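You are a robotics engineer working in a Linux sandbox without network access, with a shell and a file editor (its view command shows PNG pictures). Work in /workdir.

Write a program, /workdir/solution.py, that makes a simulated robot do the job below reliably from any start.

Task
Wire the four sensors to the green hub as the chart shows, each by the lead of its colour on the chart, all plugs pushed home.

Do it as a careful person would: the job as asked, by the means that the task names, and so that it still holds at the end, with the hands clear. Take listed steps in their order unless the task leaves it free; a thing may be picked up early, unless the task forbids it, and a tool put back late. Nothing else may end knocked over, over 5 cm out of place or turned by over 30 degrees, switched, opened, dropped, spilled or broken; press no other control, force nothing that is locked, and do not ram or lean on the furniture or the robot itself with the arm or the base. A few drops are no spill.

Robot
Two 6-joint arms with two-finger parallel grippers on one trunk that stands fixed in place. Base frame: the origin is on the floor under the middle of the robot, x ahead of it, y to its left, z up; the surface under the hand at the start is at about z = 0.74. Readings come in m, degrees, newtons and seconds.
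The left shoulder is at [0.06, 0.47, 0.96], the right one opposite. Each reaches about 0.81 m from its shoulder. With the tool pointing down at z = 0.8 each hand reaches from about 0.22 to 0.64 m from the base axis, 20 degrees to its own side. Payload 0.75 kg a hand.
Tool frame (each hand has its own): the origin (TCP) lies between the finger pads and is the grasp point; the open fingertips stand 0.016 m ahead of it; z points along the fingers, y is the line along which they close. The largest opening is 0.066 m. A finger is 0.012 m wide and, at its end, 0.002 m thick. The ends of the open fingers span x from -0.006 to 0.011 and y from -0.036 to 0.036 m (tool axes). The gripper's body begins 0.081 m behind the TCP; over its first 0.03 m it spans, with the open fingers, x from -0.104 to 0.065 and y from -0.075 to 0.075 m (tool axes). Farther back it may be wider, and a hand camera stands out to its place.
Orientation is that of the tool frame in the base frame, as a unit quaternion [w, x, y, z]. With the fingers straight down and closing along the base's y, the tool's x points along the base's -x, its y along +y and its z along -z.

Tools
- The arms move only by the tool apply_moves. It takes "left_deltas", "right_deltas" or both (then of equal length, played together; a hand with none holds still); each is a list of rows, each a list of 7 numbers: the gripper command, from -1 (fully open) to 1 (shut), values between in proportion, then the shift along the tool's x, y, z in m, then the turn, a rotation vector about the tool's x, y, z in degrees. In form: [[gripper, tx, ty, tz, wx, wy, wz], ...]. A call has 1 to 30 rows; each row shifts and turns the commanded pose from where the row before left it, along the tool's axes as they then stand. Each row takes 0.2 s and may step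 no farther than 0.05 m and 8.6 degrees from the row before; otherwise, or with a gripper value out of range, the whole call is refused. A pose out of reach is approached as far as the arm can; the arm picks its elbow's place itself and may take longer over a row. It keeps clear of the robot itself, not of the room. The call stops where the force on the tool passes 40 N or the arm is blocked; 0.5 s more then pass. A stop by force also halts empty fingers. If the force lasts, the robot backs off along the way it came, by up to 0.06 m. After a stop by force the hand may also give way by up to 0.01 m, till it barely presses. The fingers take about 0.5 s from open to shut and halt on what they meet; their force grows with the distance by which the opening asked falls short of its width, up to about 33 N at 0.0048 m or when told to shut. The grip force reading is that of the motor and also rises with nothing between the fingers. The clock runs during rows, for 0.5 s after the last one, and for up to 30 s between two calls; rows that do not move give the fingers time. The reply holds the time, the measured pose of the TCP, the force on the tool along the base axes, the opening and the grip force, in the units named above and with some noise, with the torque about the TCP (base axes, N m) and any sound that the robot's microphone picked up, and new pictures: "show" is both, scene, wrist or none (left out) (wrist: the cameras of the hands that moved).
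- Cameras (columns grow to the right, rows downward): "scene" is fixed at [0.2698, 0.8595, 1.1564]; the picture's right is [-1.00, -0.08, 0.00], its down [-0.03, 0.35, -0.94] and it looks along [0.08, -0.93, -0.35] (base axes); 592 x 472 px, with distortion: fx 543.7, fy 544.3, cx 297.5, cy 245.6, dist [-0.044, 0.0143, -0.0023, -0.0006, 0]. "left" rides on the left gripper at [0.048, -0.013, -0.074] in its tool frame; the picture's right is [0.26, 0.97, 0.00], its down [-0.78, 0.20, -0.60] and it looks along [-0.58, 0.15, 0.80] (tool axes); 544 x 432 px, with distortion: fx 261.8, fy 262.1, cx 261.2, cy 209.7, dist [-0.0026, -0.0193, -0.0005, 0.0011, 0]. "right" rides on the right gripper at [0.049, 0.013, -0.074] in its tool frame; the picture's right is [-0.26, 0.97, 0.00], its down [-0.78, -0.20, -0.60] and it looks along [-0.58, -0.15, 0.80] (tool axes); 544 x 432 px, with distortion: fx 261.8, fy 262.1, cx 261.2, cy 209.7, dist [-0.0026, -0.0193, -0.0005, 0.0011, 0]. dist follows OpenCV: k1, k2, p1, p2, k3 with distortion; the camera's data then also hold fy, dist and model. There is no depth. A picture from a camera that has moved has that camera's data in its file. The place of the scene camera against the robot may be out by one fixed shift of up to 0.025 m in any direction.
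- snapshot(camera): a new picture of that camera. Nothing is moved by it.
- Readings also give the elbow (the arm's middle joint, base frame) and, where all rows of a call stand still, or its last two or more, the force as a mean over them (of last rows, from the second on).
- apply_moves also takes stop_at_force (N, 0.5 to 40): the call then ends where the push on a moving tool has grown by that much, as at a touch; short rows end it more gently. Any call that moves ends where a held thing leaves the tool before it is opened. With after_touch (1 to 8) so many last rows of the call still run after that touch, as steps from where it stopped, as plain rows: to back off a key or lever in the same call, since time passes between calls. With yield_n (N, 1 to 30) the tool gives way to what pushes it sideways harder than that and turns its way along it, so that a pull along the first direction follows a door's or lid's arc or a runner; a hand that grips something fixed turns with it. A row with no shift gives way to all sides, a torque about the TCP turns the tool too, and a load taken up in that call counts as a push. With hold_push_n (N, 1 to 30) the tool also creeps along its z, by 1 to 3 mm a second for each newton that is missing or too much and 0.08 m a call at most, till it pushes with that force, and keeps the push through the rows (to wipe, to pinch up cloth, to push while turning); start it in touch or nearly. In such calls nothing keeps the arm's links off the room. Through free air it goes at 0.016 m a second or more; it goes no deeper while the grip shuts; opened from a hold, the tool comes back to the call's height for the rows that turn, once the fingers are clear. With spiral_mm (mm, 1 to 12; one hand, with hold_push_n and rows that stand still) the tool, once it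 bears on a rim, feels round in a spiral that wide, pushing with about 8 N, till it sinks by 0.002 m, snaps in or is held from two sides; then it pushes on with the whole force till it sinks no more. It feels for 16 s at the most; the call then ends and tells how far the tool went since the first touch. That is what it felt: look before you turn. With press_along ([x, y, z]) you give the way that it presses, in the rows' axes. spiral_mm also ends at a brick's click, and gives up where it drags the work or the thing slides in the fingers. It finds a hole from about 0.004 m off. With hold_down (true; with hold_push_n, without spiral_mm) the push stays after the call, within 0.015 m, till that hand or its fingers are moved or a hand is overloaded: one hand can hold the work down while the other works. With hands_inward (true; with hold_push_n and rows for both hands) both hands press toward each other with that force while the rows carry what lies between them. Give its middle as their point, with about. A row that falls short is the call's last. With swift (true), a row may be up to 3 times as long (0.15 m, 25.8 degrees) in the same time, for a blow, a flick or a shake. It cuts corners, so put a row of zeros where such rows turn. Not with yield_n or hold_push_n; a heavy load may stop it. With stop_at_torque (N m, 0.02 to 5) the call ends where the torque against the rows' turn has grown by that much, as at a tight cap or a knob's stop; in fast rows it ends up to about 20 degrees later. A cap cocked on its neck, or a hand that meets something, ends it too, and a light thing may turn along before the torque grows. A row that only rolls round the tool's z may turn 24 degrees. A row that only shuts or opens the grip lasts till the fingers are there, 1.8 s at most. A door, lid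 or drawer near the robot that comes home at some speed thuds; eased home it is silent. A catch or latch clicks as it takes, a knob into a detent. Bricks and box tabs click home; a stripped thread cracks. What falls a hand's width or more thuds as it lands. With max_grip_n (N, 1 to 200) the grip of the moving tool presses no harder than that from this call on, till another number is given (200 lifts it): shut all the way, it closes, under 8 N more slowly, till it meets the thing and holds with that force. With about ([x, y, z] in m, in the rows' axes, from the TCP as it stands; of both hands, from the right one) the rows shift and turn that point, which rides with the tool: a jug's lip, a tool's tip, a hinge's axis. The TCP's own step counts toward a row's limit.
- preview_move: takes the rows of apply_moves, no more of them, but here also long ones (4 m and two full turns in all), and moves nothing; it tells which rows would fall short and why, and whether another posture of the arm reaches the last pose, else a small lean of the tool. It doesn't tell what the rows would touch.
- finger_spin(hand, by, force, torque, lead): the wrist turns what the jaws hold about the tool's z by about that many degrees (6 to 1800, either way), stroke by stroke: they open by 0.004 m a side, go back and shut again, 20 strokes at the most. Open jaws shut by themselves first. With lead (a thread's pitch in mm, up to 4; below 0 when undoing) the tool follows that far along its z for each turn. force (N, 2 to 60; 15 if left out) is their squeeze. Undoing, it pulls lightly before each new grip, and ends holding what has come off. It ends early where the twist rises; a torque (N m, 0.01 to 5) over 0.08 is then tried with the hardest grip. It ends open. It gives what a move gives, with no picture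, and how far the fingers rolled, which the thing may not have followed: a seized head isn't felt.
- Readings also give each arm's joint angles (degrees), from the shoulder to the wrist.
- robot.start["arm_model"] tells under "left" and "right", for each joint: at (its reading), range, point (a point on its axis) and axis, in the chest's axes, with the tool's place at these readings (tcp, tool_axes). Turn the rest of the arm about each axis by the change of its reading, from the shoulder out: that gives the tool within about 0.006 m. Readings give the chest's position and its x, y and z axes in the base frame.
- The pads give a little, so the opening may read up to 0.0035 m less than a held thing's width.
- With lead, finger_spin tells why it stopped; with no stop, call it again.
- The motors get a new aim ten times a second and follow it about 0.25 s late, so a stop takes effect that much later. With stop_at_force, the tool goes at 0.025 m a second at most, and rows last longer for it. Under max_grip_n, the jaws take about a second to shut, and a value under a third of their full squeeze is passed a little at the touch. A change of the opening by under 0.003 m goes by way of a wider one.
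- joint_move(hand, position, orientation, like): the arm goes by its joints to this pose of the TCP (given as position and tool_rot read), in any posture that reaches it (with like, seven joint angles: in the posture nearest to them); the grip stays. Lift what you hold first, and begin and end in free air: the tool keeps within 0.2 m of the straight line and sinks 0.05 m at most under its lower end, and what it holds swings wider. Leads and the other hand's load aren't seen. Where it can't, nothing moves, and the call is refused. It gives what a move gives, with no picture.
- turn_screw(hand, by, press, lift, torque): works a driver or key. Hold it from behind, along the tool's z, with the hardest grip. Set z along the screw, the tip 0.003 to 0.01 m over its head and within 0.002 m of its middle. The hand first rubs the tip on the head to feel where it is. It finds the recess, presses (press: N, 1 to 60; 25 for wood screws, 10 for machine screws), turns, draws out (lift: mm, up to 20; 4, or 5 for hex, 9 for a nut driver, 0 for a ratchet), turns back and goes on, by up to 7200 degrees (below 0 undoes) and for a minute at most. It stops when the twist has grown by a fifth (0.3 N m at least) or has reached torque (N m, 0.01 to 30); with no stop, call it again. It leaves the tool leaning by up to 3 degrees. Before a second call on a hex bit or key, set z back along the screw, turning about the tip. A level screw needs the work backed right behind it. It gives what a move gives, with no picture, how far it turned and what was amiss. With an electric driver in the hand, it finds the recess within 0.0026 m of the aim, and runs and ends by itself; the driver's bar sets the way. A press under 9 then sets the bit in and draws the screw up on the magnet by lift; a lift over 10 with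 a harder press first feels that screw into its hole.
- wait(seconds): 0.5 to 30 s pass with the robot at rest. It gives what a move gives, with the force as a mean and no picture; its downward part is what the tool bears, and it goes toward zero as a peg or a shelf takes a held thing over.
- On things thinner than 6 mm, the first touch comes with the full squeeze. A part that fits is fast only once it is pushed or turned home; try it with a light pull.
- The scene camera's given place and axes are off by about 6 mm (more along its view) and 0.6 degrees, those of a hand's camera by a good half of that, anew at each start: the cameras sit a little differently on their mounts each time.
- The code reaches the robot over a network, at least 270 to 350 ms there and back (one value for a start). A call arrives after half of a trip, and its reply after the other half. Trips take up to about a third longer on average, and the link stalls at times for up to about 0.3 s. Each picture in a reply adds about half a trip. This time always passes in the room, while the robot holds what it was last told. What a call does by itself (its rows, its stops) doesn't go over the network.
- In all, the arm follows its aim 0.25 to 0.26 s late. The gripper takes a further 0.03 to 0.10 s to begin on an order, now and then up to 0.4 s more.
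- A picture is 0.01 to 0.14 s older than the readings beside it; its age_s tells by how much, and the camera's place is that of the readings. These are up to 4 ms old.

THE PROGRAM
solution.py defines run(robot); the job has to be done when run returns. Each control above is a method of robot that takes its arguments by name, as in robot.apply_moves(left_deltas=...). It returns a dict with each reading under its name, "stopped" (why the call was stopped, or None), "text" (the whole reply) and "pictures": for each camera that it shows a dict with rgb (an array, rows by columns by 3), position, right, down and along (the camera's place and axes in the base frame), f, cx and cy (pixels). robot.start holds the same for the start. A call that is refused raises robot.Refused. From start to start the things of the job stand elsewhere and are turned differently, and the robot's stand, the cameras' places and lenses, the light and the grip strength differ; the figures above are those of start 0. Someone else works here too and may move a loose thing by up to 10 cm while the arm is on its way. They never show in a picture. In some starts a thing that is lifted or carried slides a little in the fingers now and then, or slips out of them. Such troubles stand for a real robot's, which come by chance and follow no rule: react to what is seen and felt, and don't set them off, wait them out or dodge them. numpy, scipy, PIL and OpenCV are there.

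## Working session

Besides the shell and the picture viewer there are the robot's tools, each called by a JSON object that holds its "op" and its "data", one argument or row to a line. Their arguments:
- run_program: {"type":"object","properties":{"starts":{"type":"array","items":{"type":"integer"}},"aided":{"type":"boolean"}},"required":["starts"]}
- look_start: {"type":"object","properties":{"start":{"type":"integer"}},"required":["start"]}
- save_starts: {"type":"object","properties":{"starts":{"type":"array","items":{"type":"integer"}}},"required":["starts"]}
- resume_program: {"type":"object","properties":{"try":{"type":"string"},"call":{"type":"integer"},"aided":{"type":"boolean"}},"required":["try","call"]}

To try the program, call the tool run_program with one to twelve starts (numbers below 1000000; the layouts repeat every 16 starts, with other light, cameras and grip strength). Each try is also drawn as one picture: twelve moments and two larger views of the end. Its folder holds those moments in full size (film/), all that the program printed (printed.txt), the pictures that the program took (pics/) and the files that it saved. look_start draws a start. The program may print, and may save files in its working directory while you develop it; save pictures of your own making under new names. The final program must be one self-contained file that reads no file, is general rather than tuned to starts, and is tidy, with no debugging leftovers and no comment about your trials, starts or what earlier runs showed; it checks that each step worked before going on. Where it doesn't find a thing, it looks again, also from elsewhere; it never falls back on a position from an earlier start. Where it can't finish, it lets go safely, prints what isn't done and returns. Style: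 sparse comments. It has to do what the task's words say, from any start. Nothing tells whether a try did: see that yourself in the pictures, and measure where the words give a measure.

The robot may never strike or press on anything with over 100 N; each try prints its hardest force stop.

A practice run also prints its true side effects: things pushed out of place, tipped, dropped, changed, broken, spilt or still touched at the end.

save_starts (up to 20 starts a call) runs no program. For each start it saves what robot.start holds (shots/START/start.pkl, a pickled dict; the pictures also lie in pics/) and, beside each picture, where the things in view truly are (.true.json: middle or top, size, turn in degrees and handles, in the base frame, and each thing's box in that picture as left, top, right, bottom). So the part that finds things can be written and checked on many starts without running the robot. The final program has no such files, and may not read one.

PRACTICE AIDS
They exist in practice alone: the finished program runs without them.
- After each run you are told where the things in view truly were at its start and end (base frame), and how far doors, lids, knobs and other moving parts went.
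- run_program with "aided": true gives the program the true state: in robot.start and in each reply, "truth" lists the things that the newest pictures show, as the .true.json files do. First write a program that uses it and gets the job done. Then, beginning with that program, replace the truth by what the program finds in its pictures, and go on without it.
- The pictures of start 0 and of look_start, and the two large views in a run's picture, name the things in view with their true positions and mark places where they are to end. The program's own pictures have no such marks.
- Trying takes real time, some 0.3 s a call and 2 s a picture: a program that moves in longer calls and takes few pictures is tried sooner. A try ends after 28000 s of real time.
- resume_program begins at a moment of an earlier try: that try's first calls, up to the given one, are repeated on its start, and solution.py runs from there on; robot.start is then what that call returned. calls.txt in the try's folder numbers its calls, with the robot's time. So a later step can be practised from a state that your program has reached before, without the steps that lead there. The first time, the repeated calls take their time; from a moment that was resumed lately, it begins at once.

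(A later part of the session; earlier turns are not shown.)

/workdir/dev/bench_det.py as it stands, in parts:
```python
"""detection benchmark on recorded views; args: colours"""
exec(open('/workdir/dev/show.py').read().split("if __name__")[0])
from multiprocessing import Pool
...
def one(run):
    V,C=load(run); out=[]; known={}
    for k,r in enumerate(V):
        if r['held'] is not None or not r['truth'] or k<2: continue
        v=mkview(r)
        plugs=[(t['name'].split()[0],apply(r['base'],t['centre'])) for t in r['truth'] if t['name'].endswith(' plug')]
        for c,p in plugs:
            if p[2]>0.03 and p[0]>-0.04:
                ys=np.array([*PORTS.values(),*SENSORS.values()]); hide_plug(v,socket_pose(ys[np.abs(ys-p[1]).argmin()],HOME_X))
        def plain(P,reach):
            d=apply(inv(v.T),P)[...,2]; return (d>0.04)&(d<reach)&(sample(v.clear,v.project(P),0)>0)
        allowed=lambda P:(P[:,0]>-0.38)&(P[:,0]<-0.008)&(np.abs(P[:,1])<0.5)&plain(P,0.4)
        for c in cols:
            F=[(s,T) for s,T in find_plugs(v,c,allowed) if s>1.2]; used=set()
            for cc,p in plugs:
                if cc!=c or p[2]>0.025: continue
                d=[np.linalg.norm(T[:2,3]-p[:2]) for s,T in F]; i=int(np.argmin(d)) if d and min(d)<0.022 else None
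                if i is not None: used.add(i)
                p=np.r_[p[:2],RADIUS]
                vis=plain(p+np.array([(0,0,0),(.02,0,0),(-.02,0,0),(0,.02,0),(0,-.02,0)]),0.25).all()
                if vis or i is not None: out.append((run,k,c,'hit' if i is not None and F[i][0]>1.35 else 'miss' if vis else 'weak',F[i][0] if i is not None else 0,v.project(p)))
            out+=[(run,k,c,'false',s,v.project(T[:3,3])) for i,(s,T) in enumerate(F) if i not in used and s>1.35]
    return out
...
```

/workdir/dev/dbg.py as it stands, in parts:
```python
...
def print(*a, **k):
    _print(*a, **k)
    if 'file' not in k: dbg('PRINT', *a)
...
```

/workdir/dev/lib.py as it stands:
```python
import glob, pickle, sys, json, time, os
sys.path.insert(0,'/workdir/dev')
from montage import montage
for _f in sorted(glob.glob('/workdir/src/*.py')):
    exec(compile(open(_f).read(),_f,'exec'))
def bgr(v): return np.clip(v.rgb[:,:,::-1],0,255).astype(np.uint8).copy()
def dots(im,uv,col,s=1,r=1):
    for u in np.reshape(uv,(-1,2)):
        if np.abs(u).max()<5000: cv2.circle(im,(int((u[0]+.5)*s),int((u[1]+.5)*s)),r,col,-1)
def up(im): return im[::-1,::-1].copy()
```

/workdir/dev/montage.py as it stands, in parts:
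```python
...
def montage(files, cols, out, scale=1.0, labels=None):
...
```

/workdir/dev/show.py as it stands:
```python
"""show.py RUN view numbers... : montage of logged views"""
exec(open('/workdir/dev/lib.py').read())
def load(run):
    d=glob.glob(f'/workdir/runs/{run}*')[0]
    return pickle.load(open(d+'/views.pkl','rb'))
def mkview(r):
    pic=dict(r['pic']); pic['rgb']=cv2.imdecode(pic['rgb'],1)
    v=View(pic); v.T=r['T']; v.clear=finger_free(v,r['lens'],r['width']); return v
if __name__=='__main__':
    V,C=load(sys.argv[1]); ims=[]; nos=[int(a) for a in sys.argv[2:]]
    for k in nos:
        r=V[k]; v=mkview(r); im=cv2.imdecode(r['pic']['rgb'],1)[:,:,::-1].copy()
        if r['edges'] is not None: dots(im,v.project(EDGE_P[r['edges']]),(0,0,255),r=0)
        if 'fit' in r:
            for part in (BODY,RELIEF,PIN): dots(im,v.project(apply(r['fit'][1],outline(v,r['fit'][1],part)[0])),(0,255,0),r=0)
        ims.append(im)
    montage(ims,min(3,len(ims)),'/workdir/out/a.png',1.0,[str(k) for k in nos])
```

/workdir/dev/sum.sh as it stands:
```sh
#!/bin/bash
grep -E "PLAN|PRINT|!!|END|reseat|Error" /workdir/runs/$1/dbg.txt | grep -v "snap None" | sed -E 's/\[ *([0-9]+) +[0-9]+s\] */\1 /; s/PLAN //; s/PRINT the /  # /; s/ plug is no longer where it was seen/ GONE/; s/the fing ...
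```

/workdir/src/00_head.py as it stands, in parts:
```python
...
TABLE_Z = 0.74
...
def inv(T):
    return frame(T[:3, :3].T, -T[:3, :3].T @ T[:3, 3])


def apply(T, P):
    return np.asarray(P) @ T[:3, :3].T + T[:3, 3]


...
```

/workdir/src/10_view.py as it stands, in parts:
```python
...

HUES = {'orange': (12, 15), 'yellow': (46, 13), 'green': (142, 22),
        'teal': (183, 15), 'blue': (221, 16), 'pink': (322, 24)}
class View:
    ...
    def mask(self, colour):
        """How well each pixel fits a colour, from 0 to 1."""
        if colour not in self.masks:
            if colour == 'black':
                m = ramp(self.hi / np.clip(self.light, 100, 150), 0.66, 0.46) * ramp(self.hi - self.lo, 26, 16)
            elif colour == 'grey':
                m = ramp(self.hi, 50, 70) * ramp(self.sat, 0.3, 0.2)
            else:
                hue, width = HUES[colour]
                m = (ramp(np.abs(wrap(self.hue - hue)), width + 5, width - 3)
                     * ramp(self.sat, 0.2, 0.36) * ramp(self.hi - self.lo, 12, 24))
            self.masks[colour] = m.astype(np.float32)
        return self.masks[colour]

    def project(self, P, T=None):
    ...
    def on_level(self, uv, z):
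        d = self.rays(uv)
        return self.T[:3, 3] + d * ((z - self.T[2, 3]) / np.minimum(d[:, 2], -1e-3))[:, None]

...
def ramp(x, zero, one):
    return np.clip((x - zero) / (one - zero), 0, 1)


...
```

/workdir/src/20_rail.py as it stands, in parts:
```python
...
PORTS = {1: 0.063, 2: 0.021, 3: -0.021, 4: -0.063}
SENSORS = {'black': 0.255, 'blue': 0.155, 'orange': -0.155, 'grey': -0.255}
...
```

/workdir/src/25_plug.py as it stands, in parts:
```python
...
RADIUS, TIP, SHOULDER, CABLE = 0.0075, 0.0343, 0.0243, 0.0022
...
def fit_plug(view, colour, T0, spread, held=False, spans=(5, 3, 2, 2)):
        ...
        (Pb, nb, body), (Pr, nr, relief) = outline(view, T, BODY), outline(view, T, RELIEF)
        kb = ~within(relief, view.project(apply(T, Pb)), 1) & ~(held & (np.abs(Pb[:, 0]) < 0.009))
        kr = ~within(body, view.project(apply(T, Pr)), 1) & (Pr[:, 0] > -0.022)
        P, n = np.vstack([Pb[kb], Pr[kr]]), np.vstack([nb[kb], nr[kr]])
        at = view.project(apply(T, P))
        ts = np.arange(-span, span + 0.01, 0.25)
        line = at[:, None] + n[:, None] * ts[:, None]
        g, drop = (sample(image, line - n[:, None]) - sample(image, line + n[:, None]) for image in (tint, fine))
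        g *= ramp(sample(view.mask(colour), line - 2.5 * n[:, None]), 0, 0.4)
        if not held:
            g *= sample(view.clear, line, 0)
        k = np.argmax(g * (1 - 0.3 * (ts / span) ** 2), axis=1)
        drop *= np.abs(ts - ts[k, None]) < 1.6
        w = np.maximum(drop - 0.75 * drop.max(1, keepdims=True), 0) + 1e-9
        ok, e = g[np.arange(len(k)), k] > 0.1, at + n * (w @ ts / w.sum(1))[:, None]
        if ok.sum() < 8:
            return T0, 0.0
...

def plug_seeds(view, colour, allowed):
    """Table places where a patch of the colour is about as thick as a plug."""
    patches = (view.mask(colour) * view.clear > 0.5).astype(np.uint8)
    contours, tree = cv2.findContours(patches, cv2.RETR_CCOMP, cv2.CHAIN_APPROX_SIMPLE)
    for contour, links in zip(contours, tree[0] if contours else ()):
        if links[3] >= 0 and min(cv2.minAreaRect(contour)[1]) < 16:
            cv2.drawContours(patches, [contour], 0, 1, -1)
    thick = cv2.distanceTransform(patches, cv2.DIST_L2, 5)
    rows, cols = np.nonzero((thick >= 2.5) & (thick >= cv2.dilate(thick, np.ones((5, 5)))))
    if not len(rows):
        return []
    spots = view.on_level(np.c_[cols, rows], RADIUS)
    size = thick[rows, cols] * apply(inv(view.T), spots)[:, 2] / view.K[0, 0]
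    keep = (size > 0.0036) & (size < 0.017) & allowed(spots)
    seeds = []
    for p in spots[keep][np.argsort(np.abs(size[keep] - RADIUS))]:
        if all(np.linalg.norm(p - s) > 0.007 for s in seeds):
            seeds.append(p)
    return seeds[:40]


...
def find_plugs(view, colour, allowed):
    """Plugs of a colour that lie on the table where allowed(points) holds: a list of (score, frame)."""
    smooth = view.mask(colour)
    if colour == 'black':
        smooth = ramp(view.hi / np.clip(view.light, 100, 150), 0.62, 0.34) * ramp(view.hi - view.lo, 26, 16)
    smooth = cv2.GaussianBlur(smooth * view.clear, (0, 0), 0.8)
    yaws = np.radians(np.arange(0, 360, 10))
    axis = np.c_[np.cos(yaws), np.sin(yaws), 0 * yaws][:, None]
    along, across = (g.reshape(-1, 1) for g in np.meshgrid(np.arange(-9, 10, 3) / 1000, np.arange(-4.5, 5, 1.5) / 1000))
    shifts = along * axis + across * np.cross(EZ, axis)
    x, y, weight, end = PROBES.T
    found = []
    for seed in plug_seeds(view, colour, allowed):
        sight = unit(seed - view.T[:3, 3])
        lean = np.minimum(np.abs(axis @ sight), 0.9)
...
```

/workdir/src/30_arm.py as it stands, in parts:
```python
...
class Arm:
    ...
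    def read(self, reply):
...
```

View /workdir/out/a.png

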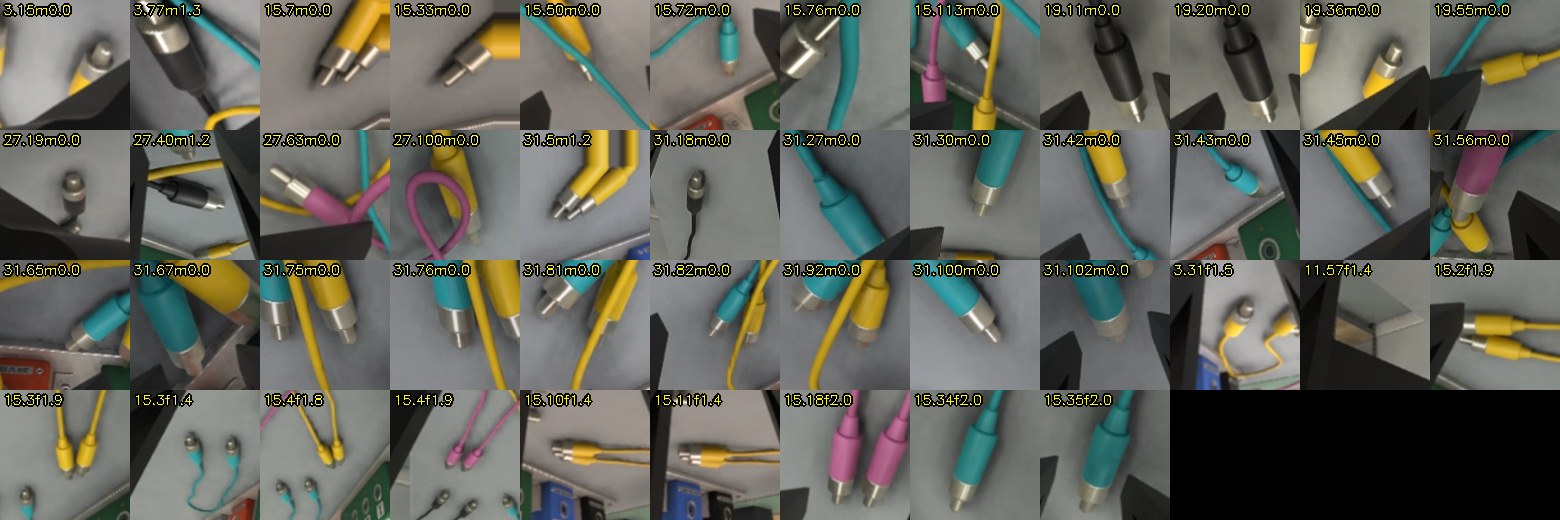

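```bash
cd /workdir; cat >> dev/show.py <<'E'
E
python - <<'E'
p='/workdir/dev/show.py'; s=open(p).read()
s=s.replace("if __name__","""def origin(V):
    P=np.array([t['centre'] for r in V for t in r['truth'] or [] if t['name'].endswith(' plug') and abs(t['centre'][2]-0.782)<0.0015])
    x0=np.median(P[:,0]); P=P[abs(P[:,0]-x0)<0.002]; ys=np.array([*PORTS.values(),*SENSORS.values()])
    g=-V[-1]['base'][1,3]+np.arange(-0.02,0.02,0.0005)
    y0=g[np.argmin([np.abs(P[:,1,None]-y-ys).min(1).mean() for y in g])]
    return np.array([x0+0.0185,y0,TABLE_Z])
if __name__""")
open(p,'w').write(s)
p='/workdir/dev/bench_det.py'; s=open(p).read()
s=s.replace("known={}","o=origin(V)").replace("apply(r['base'],t['centre'])","np.array(t['centre'])-o").replace("min(d)<0.022","min(d)<0.016")
open(p,'w').write(s)
p='/workdir/src/25_plug.py'; s=open(p).read()
print(s.count("view.mask(colour)"))
E
time OMP_NUM_THREADS=1 python dev/bench_det.py black,yellow,teal,pink
```

```text
4
black Counter({'hit': 155, 'miss': 14, 'weak': 4, 'false': 2})
yellow Counter({'hit': 242, 'miss': 9, 'weak': 5, 'false': 4})
teal Counter({'hit': 192, 'weak': 6, 'miss': 1})
pink Counter({'hit': 96, 'weak': 7, 'miss': 2, 'false': 1})
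real	1m13.275s
user	2m11.421s
sys	0m1.198s
```

View /workdir/out/a.png

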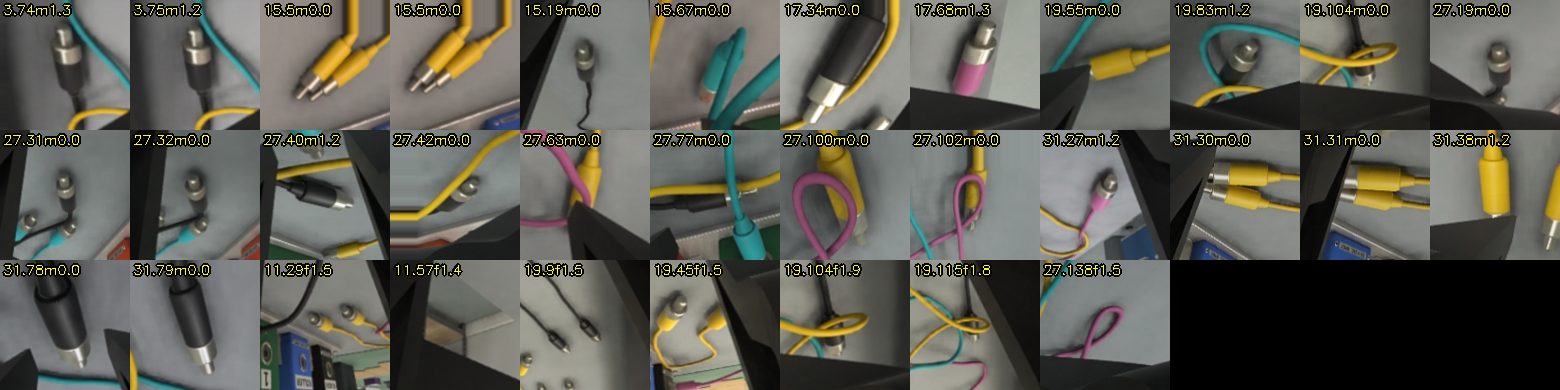

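```bash
cd /workdir; cat > /tmp/d.py <<'E'
exec(open('/workdir/dev/show.py').read().split("if __name__")[0])
ims=[]
for run,k in (('013_start31',78),('013_start19',11),('013_start17',34),('013_start27',31),('013_start19',104),('010_start3',74)):
    V,C=load(run); v=mkview(V[k])
    seeds=plug_seeds(v,'black',lambda P:(P[:,0]>-0.38)&(P[:,0]<-0.008))
    im=bgr(v); dots(im,v.project(np.array(seeds).reshape(-1,3)),(0,0,255),r=2)
    ref=cv2.morphologyEx(cv2.GaussianBlur(v.hi,(0,0),2),cv2.MORPH_CLOSE,np.ones((61,61)))
    g=lambda a:cv2.cvtColor(np.uint8(np.clip(a,0,1)*255),cv2.COLOR_GRAY2BGR)
    ims+= [im,g(v.mask('black')),g(ramp(v.hi/ref,0.85,0.35))]
    print(run,k,v.light,len(seeds))
montage(ims,6,'/workdir/out/a.png',0.48)
E
python /tmp/d.py
```

```text
013_start31 78 128.0 3
013_start19 11 115.0 16
013_start17 34 157.0 6
013_start27 31 137.0 6
013_start19 104 146.0 5
010_start3 74 144.0 9
```

View /workdir/out/a.png

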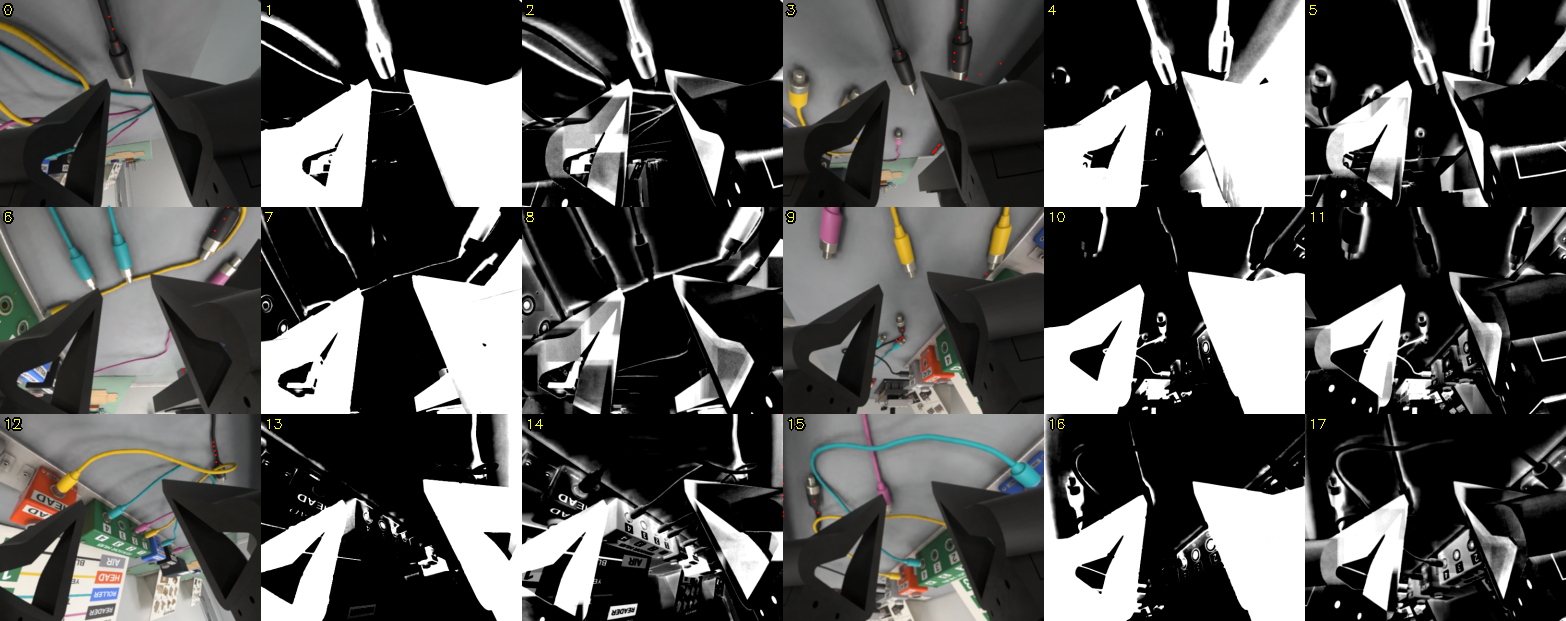

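```bash
cd /workdir; sed -i 's/(.02,0,0),(-.02,0,0),(0,.02,0),(0,-.02,0)/(.012,0,0),(-.012,0,0),(0,.012,0),(0,-.012,0)/' dev/bench_det.py; OMP_NUM_THREADS=1 python dev/bench_det.py black
python - <<'E'
p='/workdir/src/25_plug.py'; s=open(p).read()
s=s.replace("""    patches = (view.mask(colour) * view.clear > 0.5).astype(np.uint8)
    contours, tree = cv2.findContours(patches, cv2.RETR_CCOMP, cv2.CHAIN_APPROX_SIMPLE)
    for contour, links in zip(contours, tree[0] if contours else ()):
        if links[3] >= 0 and min(cv2.minAreaRect(contour)[1]) < 16:
            cv2.drawContours(patches, [contour], 0, 1, -1)
    thick = cv2.distanceTransform(patches, cv2.DIST_L2, 5)
    rows, cols = np.nonzero((thick >= 2.5) & (thick >= cv2.dilate(thick, np.ones((5, 5)))))
    if not len(rows):
        return []
    spots = view.on_level(np.c_[cols, rows], RADIUS)
    size = thick[rows, cols] * apply(inv(view.T), spots)[:, 2] / view.K[0, 0]
""","""    patches, peaks = (paint * view.clear > 0.5).astype(np.uint8), []
    for gleam in (3, 15):
        whole = cv2.morphologyEx(patches, cv2.MORPH_CLOSE, cv2.getStructuringElement(cv2.MORPH_ELLIPSE, (gleam, gleam)))
        thick = cv2.distanceTransform(whole, cv2.DIST_L2, 5)
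        rows, cols = np.nonzero((thick >= max(2.5, gleam / 2)) & (thick >= cv2.dilate(thick, np.ones((5, 5)))))
        peaks += list(np.c_[cols, rows, thick[rows, cols]])
    if not peaks:
        return []
    spots = view.on_level(np.array(peaks)[:, :2], RADIUS)
    size = np.array(peaks)[:, 2] * apply(inv(view.T), spots)[:, 2] / view.K[0, 0]
""")
s=s.replace("def plug_seeds(view, colour, allowed):","def plug_seeds(view, paint, allowed):").replace("where a patch of the colour is","where a patch of paint is")
s=s.replace("""    smooth = view.mask(colour)
    if colour == 'black':
        smooth = ramp(view.hi / np.clip(view.light, 100, 150), 0.62, 0.34) * ramp(view.hi - view.lo, 26, 16)
    smooth = cv2.GaussianBlur(smooth * view.clear, (0, 0), 0.8)
""","""    paint = view.mask('dark' if colour == 'black' else colour)
    smooth = cv2.GaussianBlur(paint * view.clear, (0, 0), 0.8)
""").replace("plug_seeds(view, colour, allowed)","plug_seeds(view, paint, allowed)")
open(p,'w').write(s)
p='/workdir/src/10_view.py'; s=open(p).read()
s=s.replace("""            elif colour == 'grey':
""","""            elif colour == 'dark':
                ground = cv2.morphologyEx(cv2.GaussianBlur(self.hi, (0, 0), 2), cv2.MORPH_CLOSE, np.ones((K1, K1)))
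                m = ramp(self.hi / np.minimum(ground, np.clip(self.light, 100, 150)), A1, A2) * ramp(self.hi - self.lo, 26, 16)
            elif colour == 'grey':
""")
s=s.replace("HUES = {","import os; K1,A1,A2=eval(os.environ.get('P','71,0.75,0.42'))\nHUES = {")
open(p,'w').write(s)
E
for P in 71,0.75,0.42 71,0.68,0.4 101,0.7,0.45 101,0.65,0.35; do echo $P; P=$P OMP_NUM_THREADS=1 python dev/bench_det.py black; done
```

```text
black Counter({'hit': 155, 'miss': 34, 'weak': 3, 'false': 2})
71,0.75,0.42
black Counter({'hit': 162, 'miss': 29, 'false': 5, 'weak': 5})
71,0.68,0.4
black Counter({'hit': 165, 'miss': 27, 'false': 6, 'weak': 2})
101,0.7,0.45
black Counter({'hit': 163, 'miss': 27, 'weak': 6, 'false': 5})
101,0.65,0.35
black Counter({'hit': 164, 'miss': 27, 'false': 2, 'weak': 1})
```

View /workdir/out/a.png

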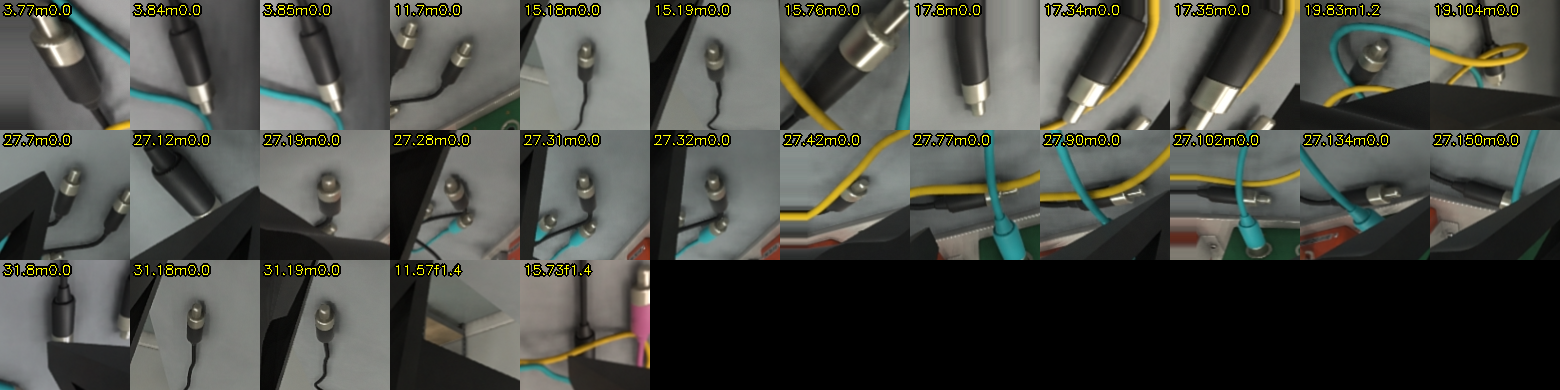

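```bash
cd /workdir; python - <<'E'
p='/workdir/src/10_view.py'; s=open(p).read()
s=s.replace("""                ground = cv2.morphologyEx(cv2.GaussianBlur(self.hi, (0, 0), 2), cv2.MORPH_CLOSE, np.ones((K1, K1)))
                m = ramp(self.hi / np.minimum(ground, np.clip(self.light, 100, 150)), A1, A2) * ramp(self.hi - self.lo, 26, 16)
""","""                ground = cv2.morphologyEx(cv2.GaussianBlur(self.hi, (0, 0), 2), cv2.MORPH_CLOSE, np.ones((K1, K1)))
                ground = np.minimum(ground, np.clip(self.light, 100, 150))
                m = ramp((ground - self.hi) / np.maximum(ground - D0, 25), A1, A2) * ramp(self.hi - self.lo, 26, 16)
""").replace("K1,A1,A2=eval(os.environ.get('P','71,0.75,0.42'))","K1,D0,A1,A2=eval(os.environ.get('P','91,28,0.45,0.8'))")
open(p,'w').write(s)
E
for P in 91,28,0.4,0.75 91,35,0.45,0.85 91,28,0.45,0.8; do echo $P; P=$P OMP_NUM_THREADS=1 python dev/bench_det.py black; done
```

```text
91,28,0.4,0.75
black Counter({'hit': 163, 'miss': 28, 'weak': 5, 'false': 4})
91,35,0.45,0.85
black Counter({'hit': 165, 'miss': 27, 'false': 3, 'weak': 2})
91,28,0.45,0.8
black Counter({'hit': 165, 'miss': 25, 'weak': 4, 'false': 2})
```

View /workdir/out/a.png

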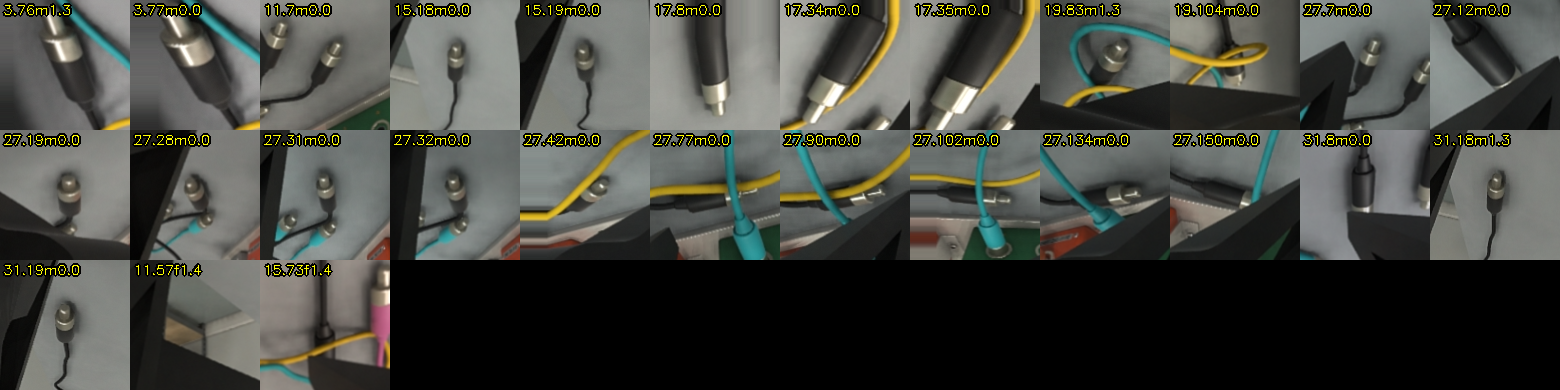

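```bash
cd /workdir; dev/sum.sh 013_start31; grep -hE "grasp 0.001" runs/013_*/dbg.txt; dev/sum.sh 013_start17 | tr '\n' ';'
```

```text
15 connect r black -180,-96 h72 f0 y-255 p18 r0 a0 o28
42 connect l pink -189,64 h-106 f0 y255 p18 r10 a0 o20
71 relay r teal -109,-58 h121 f0 y155 p10 r0 a0 o28
86 connect l teal -142,18 h40 f0 y155 p18 r0 a0 o28
114 relay l yellow -70,91 h-54 f0 y-155 p2 r0 a0 o20
127 connect r yellow -142,35 h-36 f0 y-155 p18 r-10 a-4 o28
136   # fingers did not close on the yellow plug alone
139 connect r yellow -98,64 h-38 f0 y-155 p10 r-18 a0 o28
166 connect l pink -182,100 h-71 f0 y21 p18 r0 a0 o28
169   # pink GONE
170 connect l pink -99,-66 h-29 f0 y21 p26 r0 a0 o28
197 tug r yellow -40,-69 h3 f0 y63 
207   # fingers did not close on the yellow cable alone
210 connect r teal -38,-91 h-37 f0 y-63 p26 r-10 a8 o20
218   # teal plug does not sit well in the fingers
221 tug r yellow -39,-98 h-31 f0 y63 
232 relay r yellow -34,-70 h-6 f0 y63 p26 r0 a0 o24
233   # yellow GONE
234 connect r teal -56,-106 h-45 f0 y-63 p26 r0 a4 o28
235   # teal GONE
236 connect r black -203,-3 h93 f0 y-21 p26 r0 a0 o28
240   # black GONE
241 None 
246 connect r black -203,-6 h93 f0 y-21 p26 r0 a0 o28
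273 tug l yellow -86,-101 h-47 f0 y63 
282   # fingers did not close on the yellow cable alone
285 tug r yellow -86,-102 h-49 f0 y63 
298 connect r teal -104,-108 h-73 f0 y-63 p26 r0 a8 o20
299   # teal GONE
300 connect r teal -140,-102 h-60 f0 y-63 p26 r-10 a8 o28
327 tug r yellow -147,-66 h-54 f0 y63 
339 connect l yellow -212,-65 h-97 f0 y63 p18 r0 a0 o28
369 None 
370 None 
371 None 
372 None 
373 None 
376 None 
377 None 
381 PRINT All eight plugs are home.
381 END
[148  372s]    grasp 0.001 w 2.7
[213  514s]    grasp 0.001 w 2.5
[152  422s]    grasp 0.001 w 2.7
[208  655s]    grasp 0.001 w 3.3
[207  611s]    grasp 0.001 w 0.1
[228  665s]    grasp 0.001 w 2.8
[282  802s]    grasp 0.001 w 0.1
[294  834s]    grasp 0.001 w 2.9
[335  917s]    grasp 0.001 w 2.8
14 connect r black -181,-88 h77 f0 y-255 p18 r0 a0 o28;40 connect l pink -173,136 h-79 f0 y255 p18 r0 a0 o28;68 connect r yellow -114,76 h-76 f0 y-155 p10 r-18 a0 o28;97 relay r teal -123,-28 h111 f0 y155 p10 r0 a0 o28;110 connect l teal -138,95 h41 f0 y155 p18 r0 a0 o28;139 tug r teal -37,45 h36 f0 y-63 ;152 connect r teal -92,-7 h-24 f0 y-63 p18 r0 a0 o28;179 connect r yellow -104,53 h52 f0 y63 p26 r0 a0 o28;206 tug r black -223,-76 h73 f0 y-21 ;217 connect r black -158,-97 h78 f0 y-21 p18 r0 a-4 o28;225 !! None stopped in row 2 (right hand): the held thing left the tool; the commanded pos;225   # right hand was stopped: stopped in row 2 (right hand): the held thing left the too;228 connect r black -85,-146 h34 f0 y-21 p18 r0 a-4 o28;256 None ;261 connect r pink -252,-5 h-101 f0 y21 p26 r10 a0 o28;289 None ;290 None ;291 None ;292 None ;293 None ;294 None ;297 None ;301 PRINT All eight plugs are home.;301 END;
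```

```bash
cd /workdir && ls . src dev runs | head -120 && wc -l src/*.py && cat src/00_head.py src/10_view.py src/20_rail.py
```

```text
.:
dev
out
pics
runs
shots
solution.py
src
src_v1
start0

dev:
G.pkl
base.py
bench_det.py
build.sh
cal3.py
cal4.py
calib.py
calib2.py
cam.py
dbg.py
kin.py
lag.py
lib.py
montage.py
p_chart.py
rec.py
seg.sh
show.py
show2.py
sum.sh

runs:
002_start0
003_start0
004_start0
005_start0
005_start1
005_start12
006_start0
007_start0
008_start0
009_start0
010_start11
010_start15
010_start3
011_start0
012_start17
012_start18
012_start19
012_start20
012_start21
012_start22
013_start17
013_start19
013_start27
013_start31

src:
00_head.py
10_view.py
20_rail.py
22_fingers.py
25_plug.py
27_chart.py
30_arm.py
35_hand.py
38_grip.py
39_bench.py
40_plan.py
45_job.py
   60 src/00_head.py
   83 src/10_view.py
  146 src/20_rail.py
   50 src/22_fingers.py
  147 src/25_plug.py
  106 src/27_chart.py
   96 src/30_arm.py
  178 src/35_hand.py
   62 src/38_grip.py
  102 src/39_bench.py
  150 src/40_plan.py
  355 src/45_job.py
 1535 total
from collections import Counter
from contextlib import contextmanager
from dataclasses import dataclass
from functools import cache
from itertools import permutations, product

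import cv2
import numpy as np
from scipy.ndimage import map_coordinates
from scipy.optimize import least_squares
from scipy.spatial.transform import Rotation as Rot

EX, EY, EZ = np.eye(3)
TABLE_Z = 0.74


def unit(v):
    return v / (np.linalg.norm(v, axis=-1, keepdims=True) + 1e-12)


def turn(axis, degrees):
    return Rot.from_rotvec(np.asarray(axis) * np.radians(degrees)).as_matrix()


def rotvec(R):
    return Rot.from_matrix(R).as_rotvec()


def frame(R=np.eye(3), p=(0, 0, 0)):
    T = np.eye(4)
    T[:3, :3], T[:3, 3] = R, p
    return T


def inv(T):
    return frame(T[:3, :3].T, -T[:3, :3].T @ T[:3, 3])


def apply(T, P):
    return np.asarray(P) @ T[:3, :3].T + T[:3, 3]


def step(x):
    """The frame of a shift x[:3] and a rotation vector x[3:]."""
    return frame(Rot.from_rotvec(x[3:]).as_matrix(), x[:3])


def gap(A, B):
    """Shift and rotation vector from frame A to frame B, in A's axes."""
    D = inv(A) @ B
    return np.r_[D[:3, 3], rotvec(D[:3, :3])]


def heading(v):
    return np.degrees(np.arctan2(v[1], v[0]))


def wrap(degrees):
    return (degrees + 180) % 360 - 180


# ---------------------------------------------------------------- pictures

import os; K1,D0,A1,A2=eval(os.environ.get('P','91,28,0.45,0.8'))
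HUES = {'orange': (12, 15), 'yellow': (46, 13), 'green': (142, 22),
        'teal': (183, 15), 'blue': (221, 16), 'pink': (322, 24)}


class View:
    """A picture and its camera. T takes camera axes (right, down, along) to the base frame."""

    def __init__(self, pic):
        rgb = np.asarray(pic['rgb'], np.float32)
        self.h, self.w = rgb.shape[:2]
        axes = np.column_stack([pic['right'], pic['down'], pic['along']])
        self.T = frame(Rot.from_matrix(axes).as_matrix(), pic['position'])
        self.K = np.array([[pic['f'], 0, pic['cx']], [0, pic.get('fy', pic['f']), pic['cy']], [0, 0, 1.0]])
        self.dist = np.array(pic.get('dist', np.zeros(5)), float)
        flat = rgb[::3, ::3].reshape(-1, 3)
        hi, lo = flat.max(1), flat.min(1)
        grey = flat[(hi > 70) & (hi < 245) & (hi - lo < 0.22 * hi)]
        if len(grey) > 200:
            rgb = rgb / np.median(grey / grey.mean(1, keepdims=True), axis=0).astype(np.float32)
        self.light = np.median(grey[:, 1]) if len(grey) > 200 else 130.0
        self.rgb = cv2.GaussianBlur(rgb, (0, 0), 0.7)
        self.lo, self.hi = self.rgb.min(2), self.rgb.max(2)
        hsv = cv2.cvtColor(self.rgb, cv2.COLOR_RGB2HSV)
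        self.hue, self.sat = hsv[..., 0], hsv[..., 1]
        self.masks = {}

    def mask(self, colour):
        """How well each pixel fits a colour, from 0 to 1."""
        if colour not in self.masks:
            if colour == 'black':
                m = ramp(self.hi / np.clip(self.light, 100, 150), 0.66, 0.46) * ramp(self.hi - self.lo, 26, 16)
            elif colour == 'dark':
                ground = cv2.morphologyEx(cv2.GaussianBlur(self.hi, (0, 0), 2), cv2.MORPH_CLOSE, np.ones((K1, K1)))
                ground = np.minimum(ground, np.clip(self.light, 100, 150))
                m = ramp((ground - self.hi) / np.maximum(ground - D0, 25), A1, A2) * ramp(self.hi - self.lo, 26, 16)
            elif colour == 'grey':
                m = ramp(self.hi, 50, 70) * ramp(self.sat, 0.3, 0.2)
            else:
                hue, width = HUES[colour]
                m = (ramp(np.abs(wrap(self.hue - hue)), width + 5, width - 3)
                     * ramp(self.sat, 0.2, 0.36) * ramp(self.hi - self.lo, 12, 24))
            self.masks[colour] = m.astype(np.float32)
        return self.masks[colour]

    def project(self, P, T=None):
        T = self.T if T is None else T
        C = (np.asarray(P) - T[:3, 3]) @ T[:3, :3]
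        z = np.maximum(C[..., 2], 1e-4)
        x, y = np.clip(C[..., 0] / z, -3, 3), np.clip(C[..., 1] / z, -3, 3)
        k1, k2, p1, p2, k3 = self.dist
        r2 = np.minimum(x * x + y * y, 2.2)
        g = 1 + r2 * (k1 + r2 * (k2 + r2 * k3))
        u = x * g + 2 * p1 * x * y + p2 * (r2 + 2 * x * x)
        v = y * g + p1 * (r2 + 2 * y * y) + 2 * p2 * x * y
        return np.stack([self.K[0, 0] * u + self.K[0, 2], self.K[1, 1] * v + self.K[1, 2]], -1)

    def rays(self, uv):
        n = cv2.undistortPoints(np.asarray(uv, float).reshape(-1, 1, 2), self.K, self.dist)[:, 0]
        return np.c_[n, np.ones(len(n))] @ self.T[:3, :3].T

    def on_level(self, uv, z):
        d = self.rays(uv)
        return self.T[:3, 3] + d * ((z - self.T[2, 3]) / np.minimum(d[:, 2], -1e-3))[:, None]

    def inside(self, uv, margin=2):
        return ((uv >= margin) & (uv <= [self.w - 1 - margin, self.h - 1 - margin])).all(-1)


def ramp(x, zero, one):
    return np.clip((x - zero) / (one - zero), 0, 1)


def sample(image, uv, order=1):
    return map_coordinates(image, [uv[..., 1], uv[..., 0]], order=order, mode='constant')


def cover(image, uv):
    """Blanks the convex patch round these pixels."""
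    cv2.fillConvexPoly(image, cv2.convexHull(np.round(np.clip(uv, -2000, 2000)).astype(np.int32)), 0)

# ---------------------------------------------------------------- the rail
# The bench frame lies on the table under the middle of the hub's face: x into the sockets, z up.

SOCKET_Z = 0.0427
PORTS = {1: 0.063, 2: 0.021, 3: -0.021, 4: -0.063}
SENSORS = {'black': 0.255, 'blue': 0.155, 'orange': -0.155, 'grey': -0.255}
HUB_TOP, SENSOR_TOP = 0.0362, 0.0342
BOX_COLOURS = ['green'] + list(SENSORS)
HOLE = -1
# Least and most x, y, z of the hub, the rail's plate, the sensors and their knobs.
RAIL_BOXES = ([(0, 0.055, -0.092, 0.092, 0, 0.079), (-0.012, 0.07, -0.31, 0.31, -0.05, 0.005)]
              + [(0, 0.055, y - 0.028, y + 0.028, 0, 0.077) for y in SENSORS.values()]
              + [(0.015, 0.045, y - 0.015, y + 0.015, 0, 0.094) for y in SENSORS.values()])


def rail_edges():
    """Points on the edges of labels and socket rings: place, way to the bright side, face normal, box."""
    rows = []

    def label(centre, a, b, half_a, half_b, face, box):
        for u, v, hu, hv in ((a, b, half_a, half_b), (b, a, half_b, half_a)):
            for s in (-1, 1):
                for t in np.linspace(-0.8, 0.8, 10 if hv > 0.02 else 5):
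                    rows.append(np.r_[centre + s * hu * u + t * hv * v, -s * u, face, box])

    def ring(y, box):
        for x, radius, s, kind in ((-0.001, 0.0108, -1, box), (-0.001, 0.0081, 1, box), (0, 0.0043, 1, HOLE)):
            for a in np.linspace(0, 2 * np.pi, 16, endpoint=False):
                d = np.cos(a) * EY + np.sin(a) * EZ
                rows.append(np.r_[[x, y, 0] + radius * d, s * d, -EX, kind])

    for y in PORTS.values():
        label(np.array([0, y, 0.0229]), EY, EZ, 0.0092, 0.0082, -EX, 0)
        label(np.array([0.0132, y, HUB_TOP]), EY, EX, 0.0092, 0.0096, EZ, 0)
        ring(y, 0)
    for box, y in enumerate(SENSORS.values(), 1):
        label(np.array([0, y, 0.0219]), EY, EZ, 0.0252, 0.0072, -EX, box)
        label(np.array([0.0133, y, SENSOR_TOP]), EY, EX, 0.0252, 0.0076, EZ, box)
        ring(y, box)
    rows = np.array(rows)
    return rows[:, :3] + SOCKET_Z * EZ, rows[:, 3:6], rows[:, 6:9], rows[:, 9].astype(int)


EDGE_P, EDGE_N, EDGE_FACE, EDGE_BOX = rail_edges()


def rail_guess(views):
    """Coarse rail frame from the colours of the boxes, searched over the whole bench."""
    boxes = {'green': (0, 0.088), 'blue': (SENSORS['blue'], 0.026), 'orange': (SENSORS['orange'], 0.026)}
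    probes = []
    for colour, (y, half) in boxes.items():
        ys = y + np.linspace(-0.85, 0.85, 9 if half > 0.05 else 3) * half
        P = [(x, v, z) for v in ys for x, z in ((0, -0.018), (0, 0.01), (0.002, 0.035), (0.028, 0.036), (0.046, 0.036))]
        P += [(x, y + s * (half + 0.022), z) for s in (-1, 1) for x, z in ((0.01, 0.036), (0.04, 0.036))]
        P += [(x, v, z) for v in ys for x, z in ((-0.012, -0.034), (0.068, 0.036))]
        weight = np.r_[np.ones(5 * len(ys)), np.full(4, -1.0), np.full(2 * len(ys), -1.0)]
        probes.append((colour, np.array(P), weight / np.sqrt(len(ys))))
    maps = [{c: cv2.GaussianBlur(v.mask(c), (0, 0), 2.5) for c in boxes} for v in views]

    def best(xs, ys, yaws):
        grid = np.stack(np.meshgrid(xs, ys, [TABLE_Z + SOCKET_Z]), -1).reshape(-1, 1, 3)
        found = []
        for yaw in yaws:
            score = sum(sample(m[c], v.project(grid + P @ turn(EZ, yaw).T), 0) @ w
                        for v, m in zip(views, maps) for c, P, w in probes)
            found.append((score.max(), *grid[score.argmax(), 0, :2], yaw))
        return max(found)

    _, x, y, yaw = best(np.arange(0.38, 0.70, 0.012), np.arange(-0.28, 0.28, 0.012), np.arange(-28, 29, 4))
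    near = np.linspace(-1, 1, 9)
    _, x, y, yaw = best(x + 0.012 * near, y + 0.012 * near, yaw + 4 * near)
    return frame(turn(EZ, yaw), [x, y, TABLE_Z])


def fit_rail(view, T0, reach=14, wide=False):
    """The camera's pose in the rail frame from the label and ring edges, starting at T0.

    Returns the pose, its information matrix (camera axes) and the edge points that fit; or None.
    """
    C = apply(inv(T0), EDGE_P)
    uv = view.project(EDGE_P, T0)
    facing = -(unit(EDGE_P - T0[:3, 3]) * EDGE_FACE).sum(1)
    seen = (C[:, 2] > 0.03) & view.inside(uv, -reach) & (facing > 0.25) & (facing > 1.5 * C[:, 2])
    seen &= ((EDGE_BOX != HOLE) | (C[:, 2] < 0.22 * facing)) & (wide | (sample(view.clear, uv, 0) > 0))
    if seen.sum() < 20:
        return None
    P, N, F, box, uv = EDGE_P[seen], EDGE_N[seen], EDGE_FACE[seen], EDGE_BOX[seen], uv[seen]
    n = unit(view.project(P + 1e-4 * np.cross(N, F), T0) - uv) @ [[0, 1], [-1, 0]]
    n *= np.sign(((view.project(P + 1e-4 * N, T0) - uv) * n).sum(1))[:, None]
    level = np.log(view.lo + 25)

    def strength(at, order=1, base=1.0):
        """Contrast across the edge at pixels (point, trial, 2), where its dark side has the box's colour."""
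        m = base * n[:, None]
        rise = sample(level, at + m, order) - sample(level, at - m, order)
        for b, colour in enumerate(BOX_COLOURS):
            k = box == b
            rise[k] *= 0.15 + 0.85 * sample(view.mask(colour), at[k] - m[k] - n[k, None], 0)
            rise[k] *= 2.0 if colour == 'grey' else 1
        return rise * view.inside(at, 3)

    shifts = np.stack(np.meshgrid(*[np.arange(-reach, reach + 1, 2.0)] * 2), -1).reshape(-1, 2)
    nearness = 1 - 0.15 * (shifts ** 2).sum(1) / reach ** 2
    middle, trials = uv[view.inside(uv, -reach)].mean(0), []
    for zoom in (0.92, 0.96, 1, 1.04, 1.08) if wide else (0.975, 1, 1.025):
        for roll in (-5, -2.5, 0, 2.5, 5) if wide else (-1.5, 0, 1.5):
            at = middle + zoom * (uv - middle) @ turn(EZ, roll)[:2, :2]
            score = np.clip(strength(at[:, None] + shifts, 0, 1.5) - 0.08, 0, 0.4).sum(0) * nearness
            trials.append((score.max(), at + shifts[score.argmax()]))

    def refine(at):
        prior = np.r_[[0.012] * 3, [0.05] * 3]
        x = np.zeros(6)
        for span in (4, 3, 3, 2, 1.5, 1.5):
            ts = np.arange(-span, span + 0.01, 0.5)
            g = strength(at[:, None] + n[:, None] * ts[:, None])
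            k = np.argmax(np.minimum(g, 0.5) * (1 - 0.4 * (ts / span) ** 2), axis=1)
            e = at + n * ts[k, None]
            fine = np.arange(-1.5, 1.51, 0.25)
            line = e[:, None] + n[:, None] * fine[:, None]
            rise = sample(view.lo, line + 0.8 * n[:, None]) - sample(view.lo, line - 0.8 * n[:, None])
            w = np.maximum(rise - 0.75 * rise.max(1, keepdims=True), 0) + 1e-9
            e = e + n * (w @ fine / w.sum(1))[:, None]
            ok = (g[np.arange(len(k)), k] > 0.12) & (rise[:, 1:-1].max(1) > rise[:, [0, -1]].max(1))
            if ok.sum() < 15:
                return 0, None
            x, info = robust_fit(lambda x: ((view.project(P[ok], T0 @ step(x)) - e[ok]) * n[ok]).sum(1),
                                 x, prior, span / 4)
            at = view.project(P, T0 @ step(x))
        ok &= np.abs(((at - e) * n).sum(1)) < 0.7
        return ok.sum(), (T0 @ step(x), info, np.flatnonzero(seen)[ok])

    trials.sort(key=lambda t: -t[0])
    return max((refine(at) for _, at in trials[:3 if wide else 2]), key=lambda r: r[0])[1]


def robust_fit(misfit, x, prior, scale, rounds=3):
    """Gauss-Newton on pixel misfits with Cauchy weights and a zero-mean prior. Gives x and its information."""
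    for _ in range(rounds):
        r = misfit(x)
        J = np.stack([(misfit(x + d) - r) / 1e-3 for d in np.diag(1e-3 * prior)], 1)
        JW = J.T / (1 + (r / scale) ** 2) / (2 * scale) ** 2
        x = x - prior * np.linalg.solve(JW @ J + np.eye(len(x)), JW @ r + x / prior)
    return x, JW @ J / np.outer(prior, prior)
```

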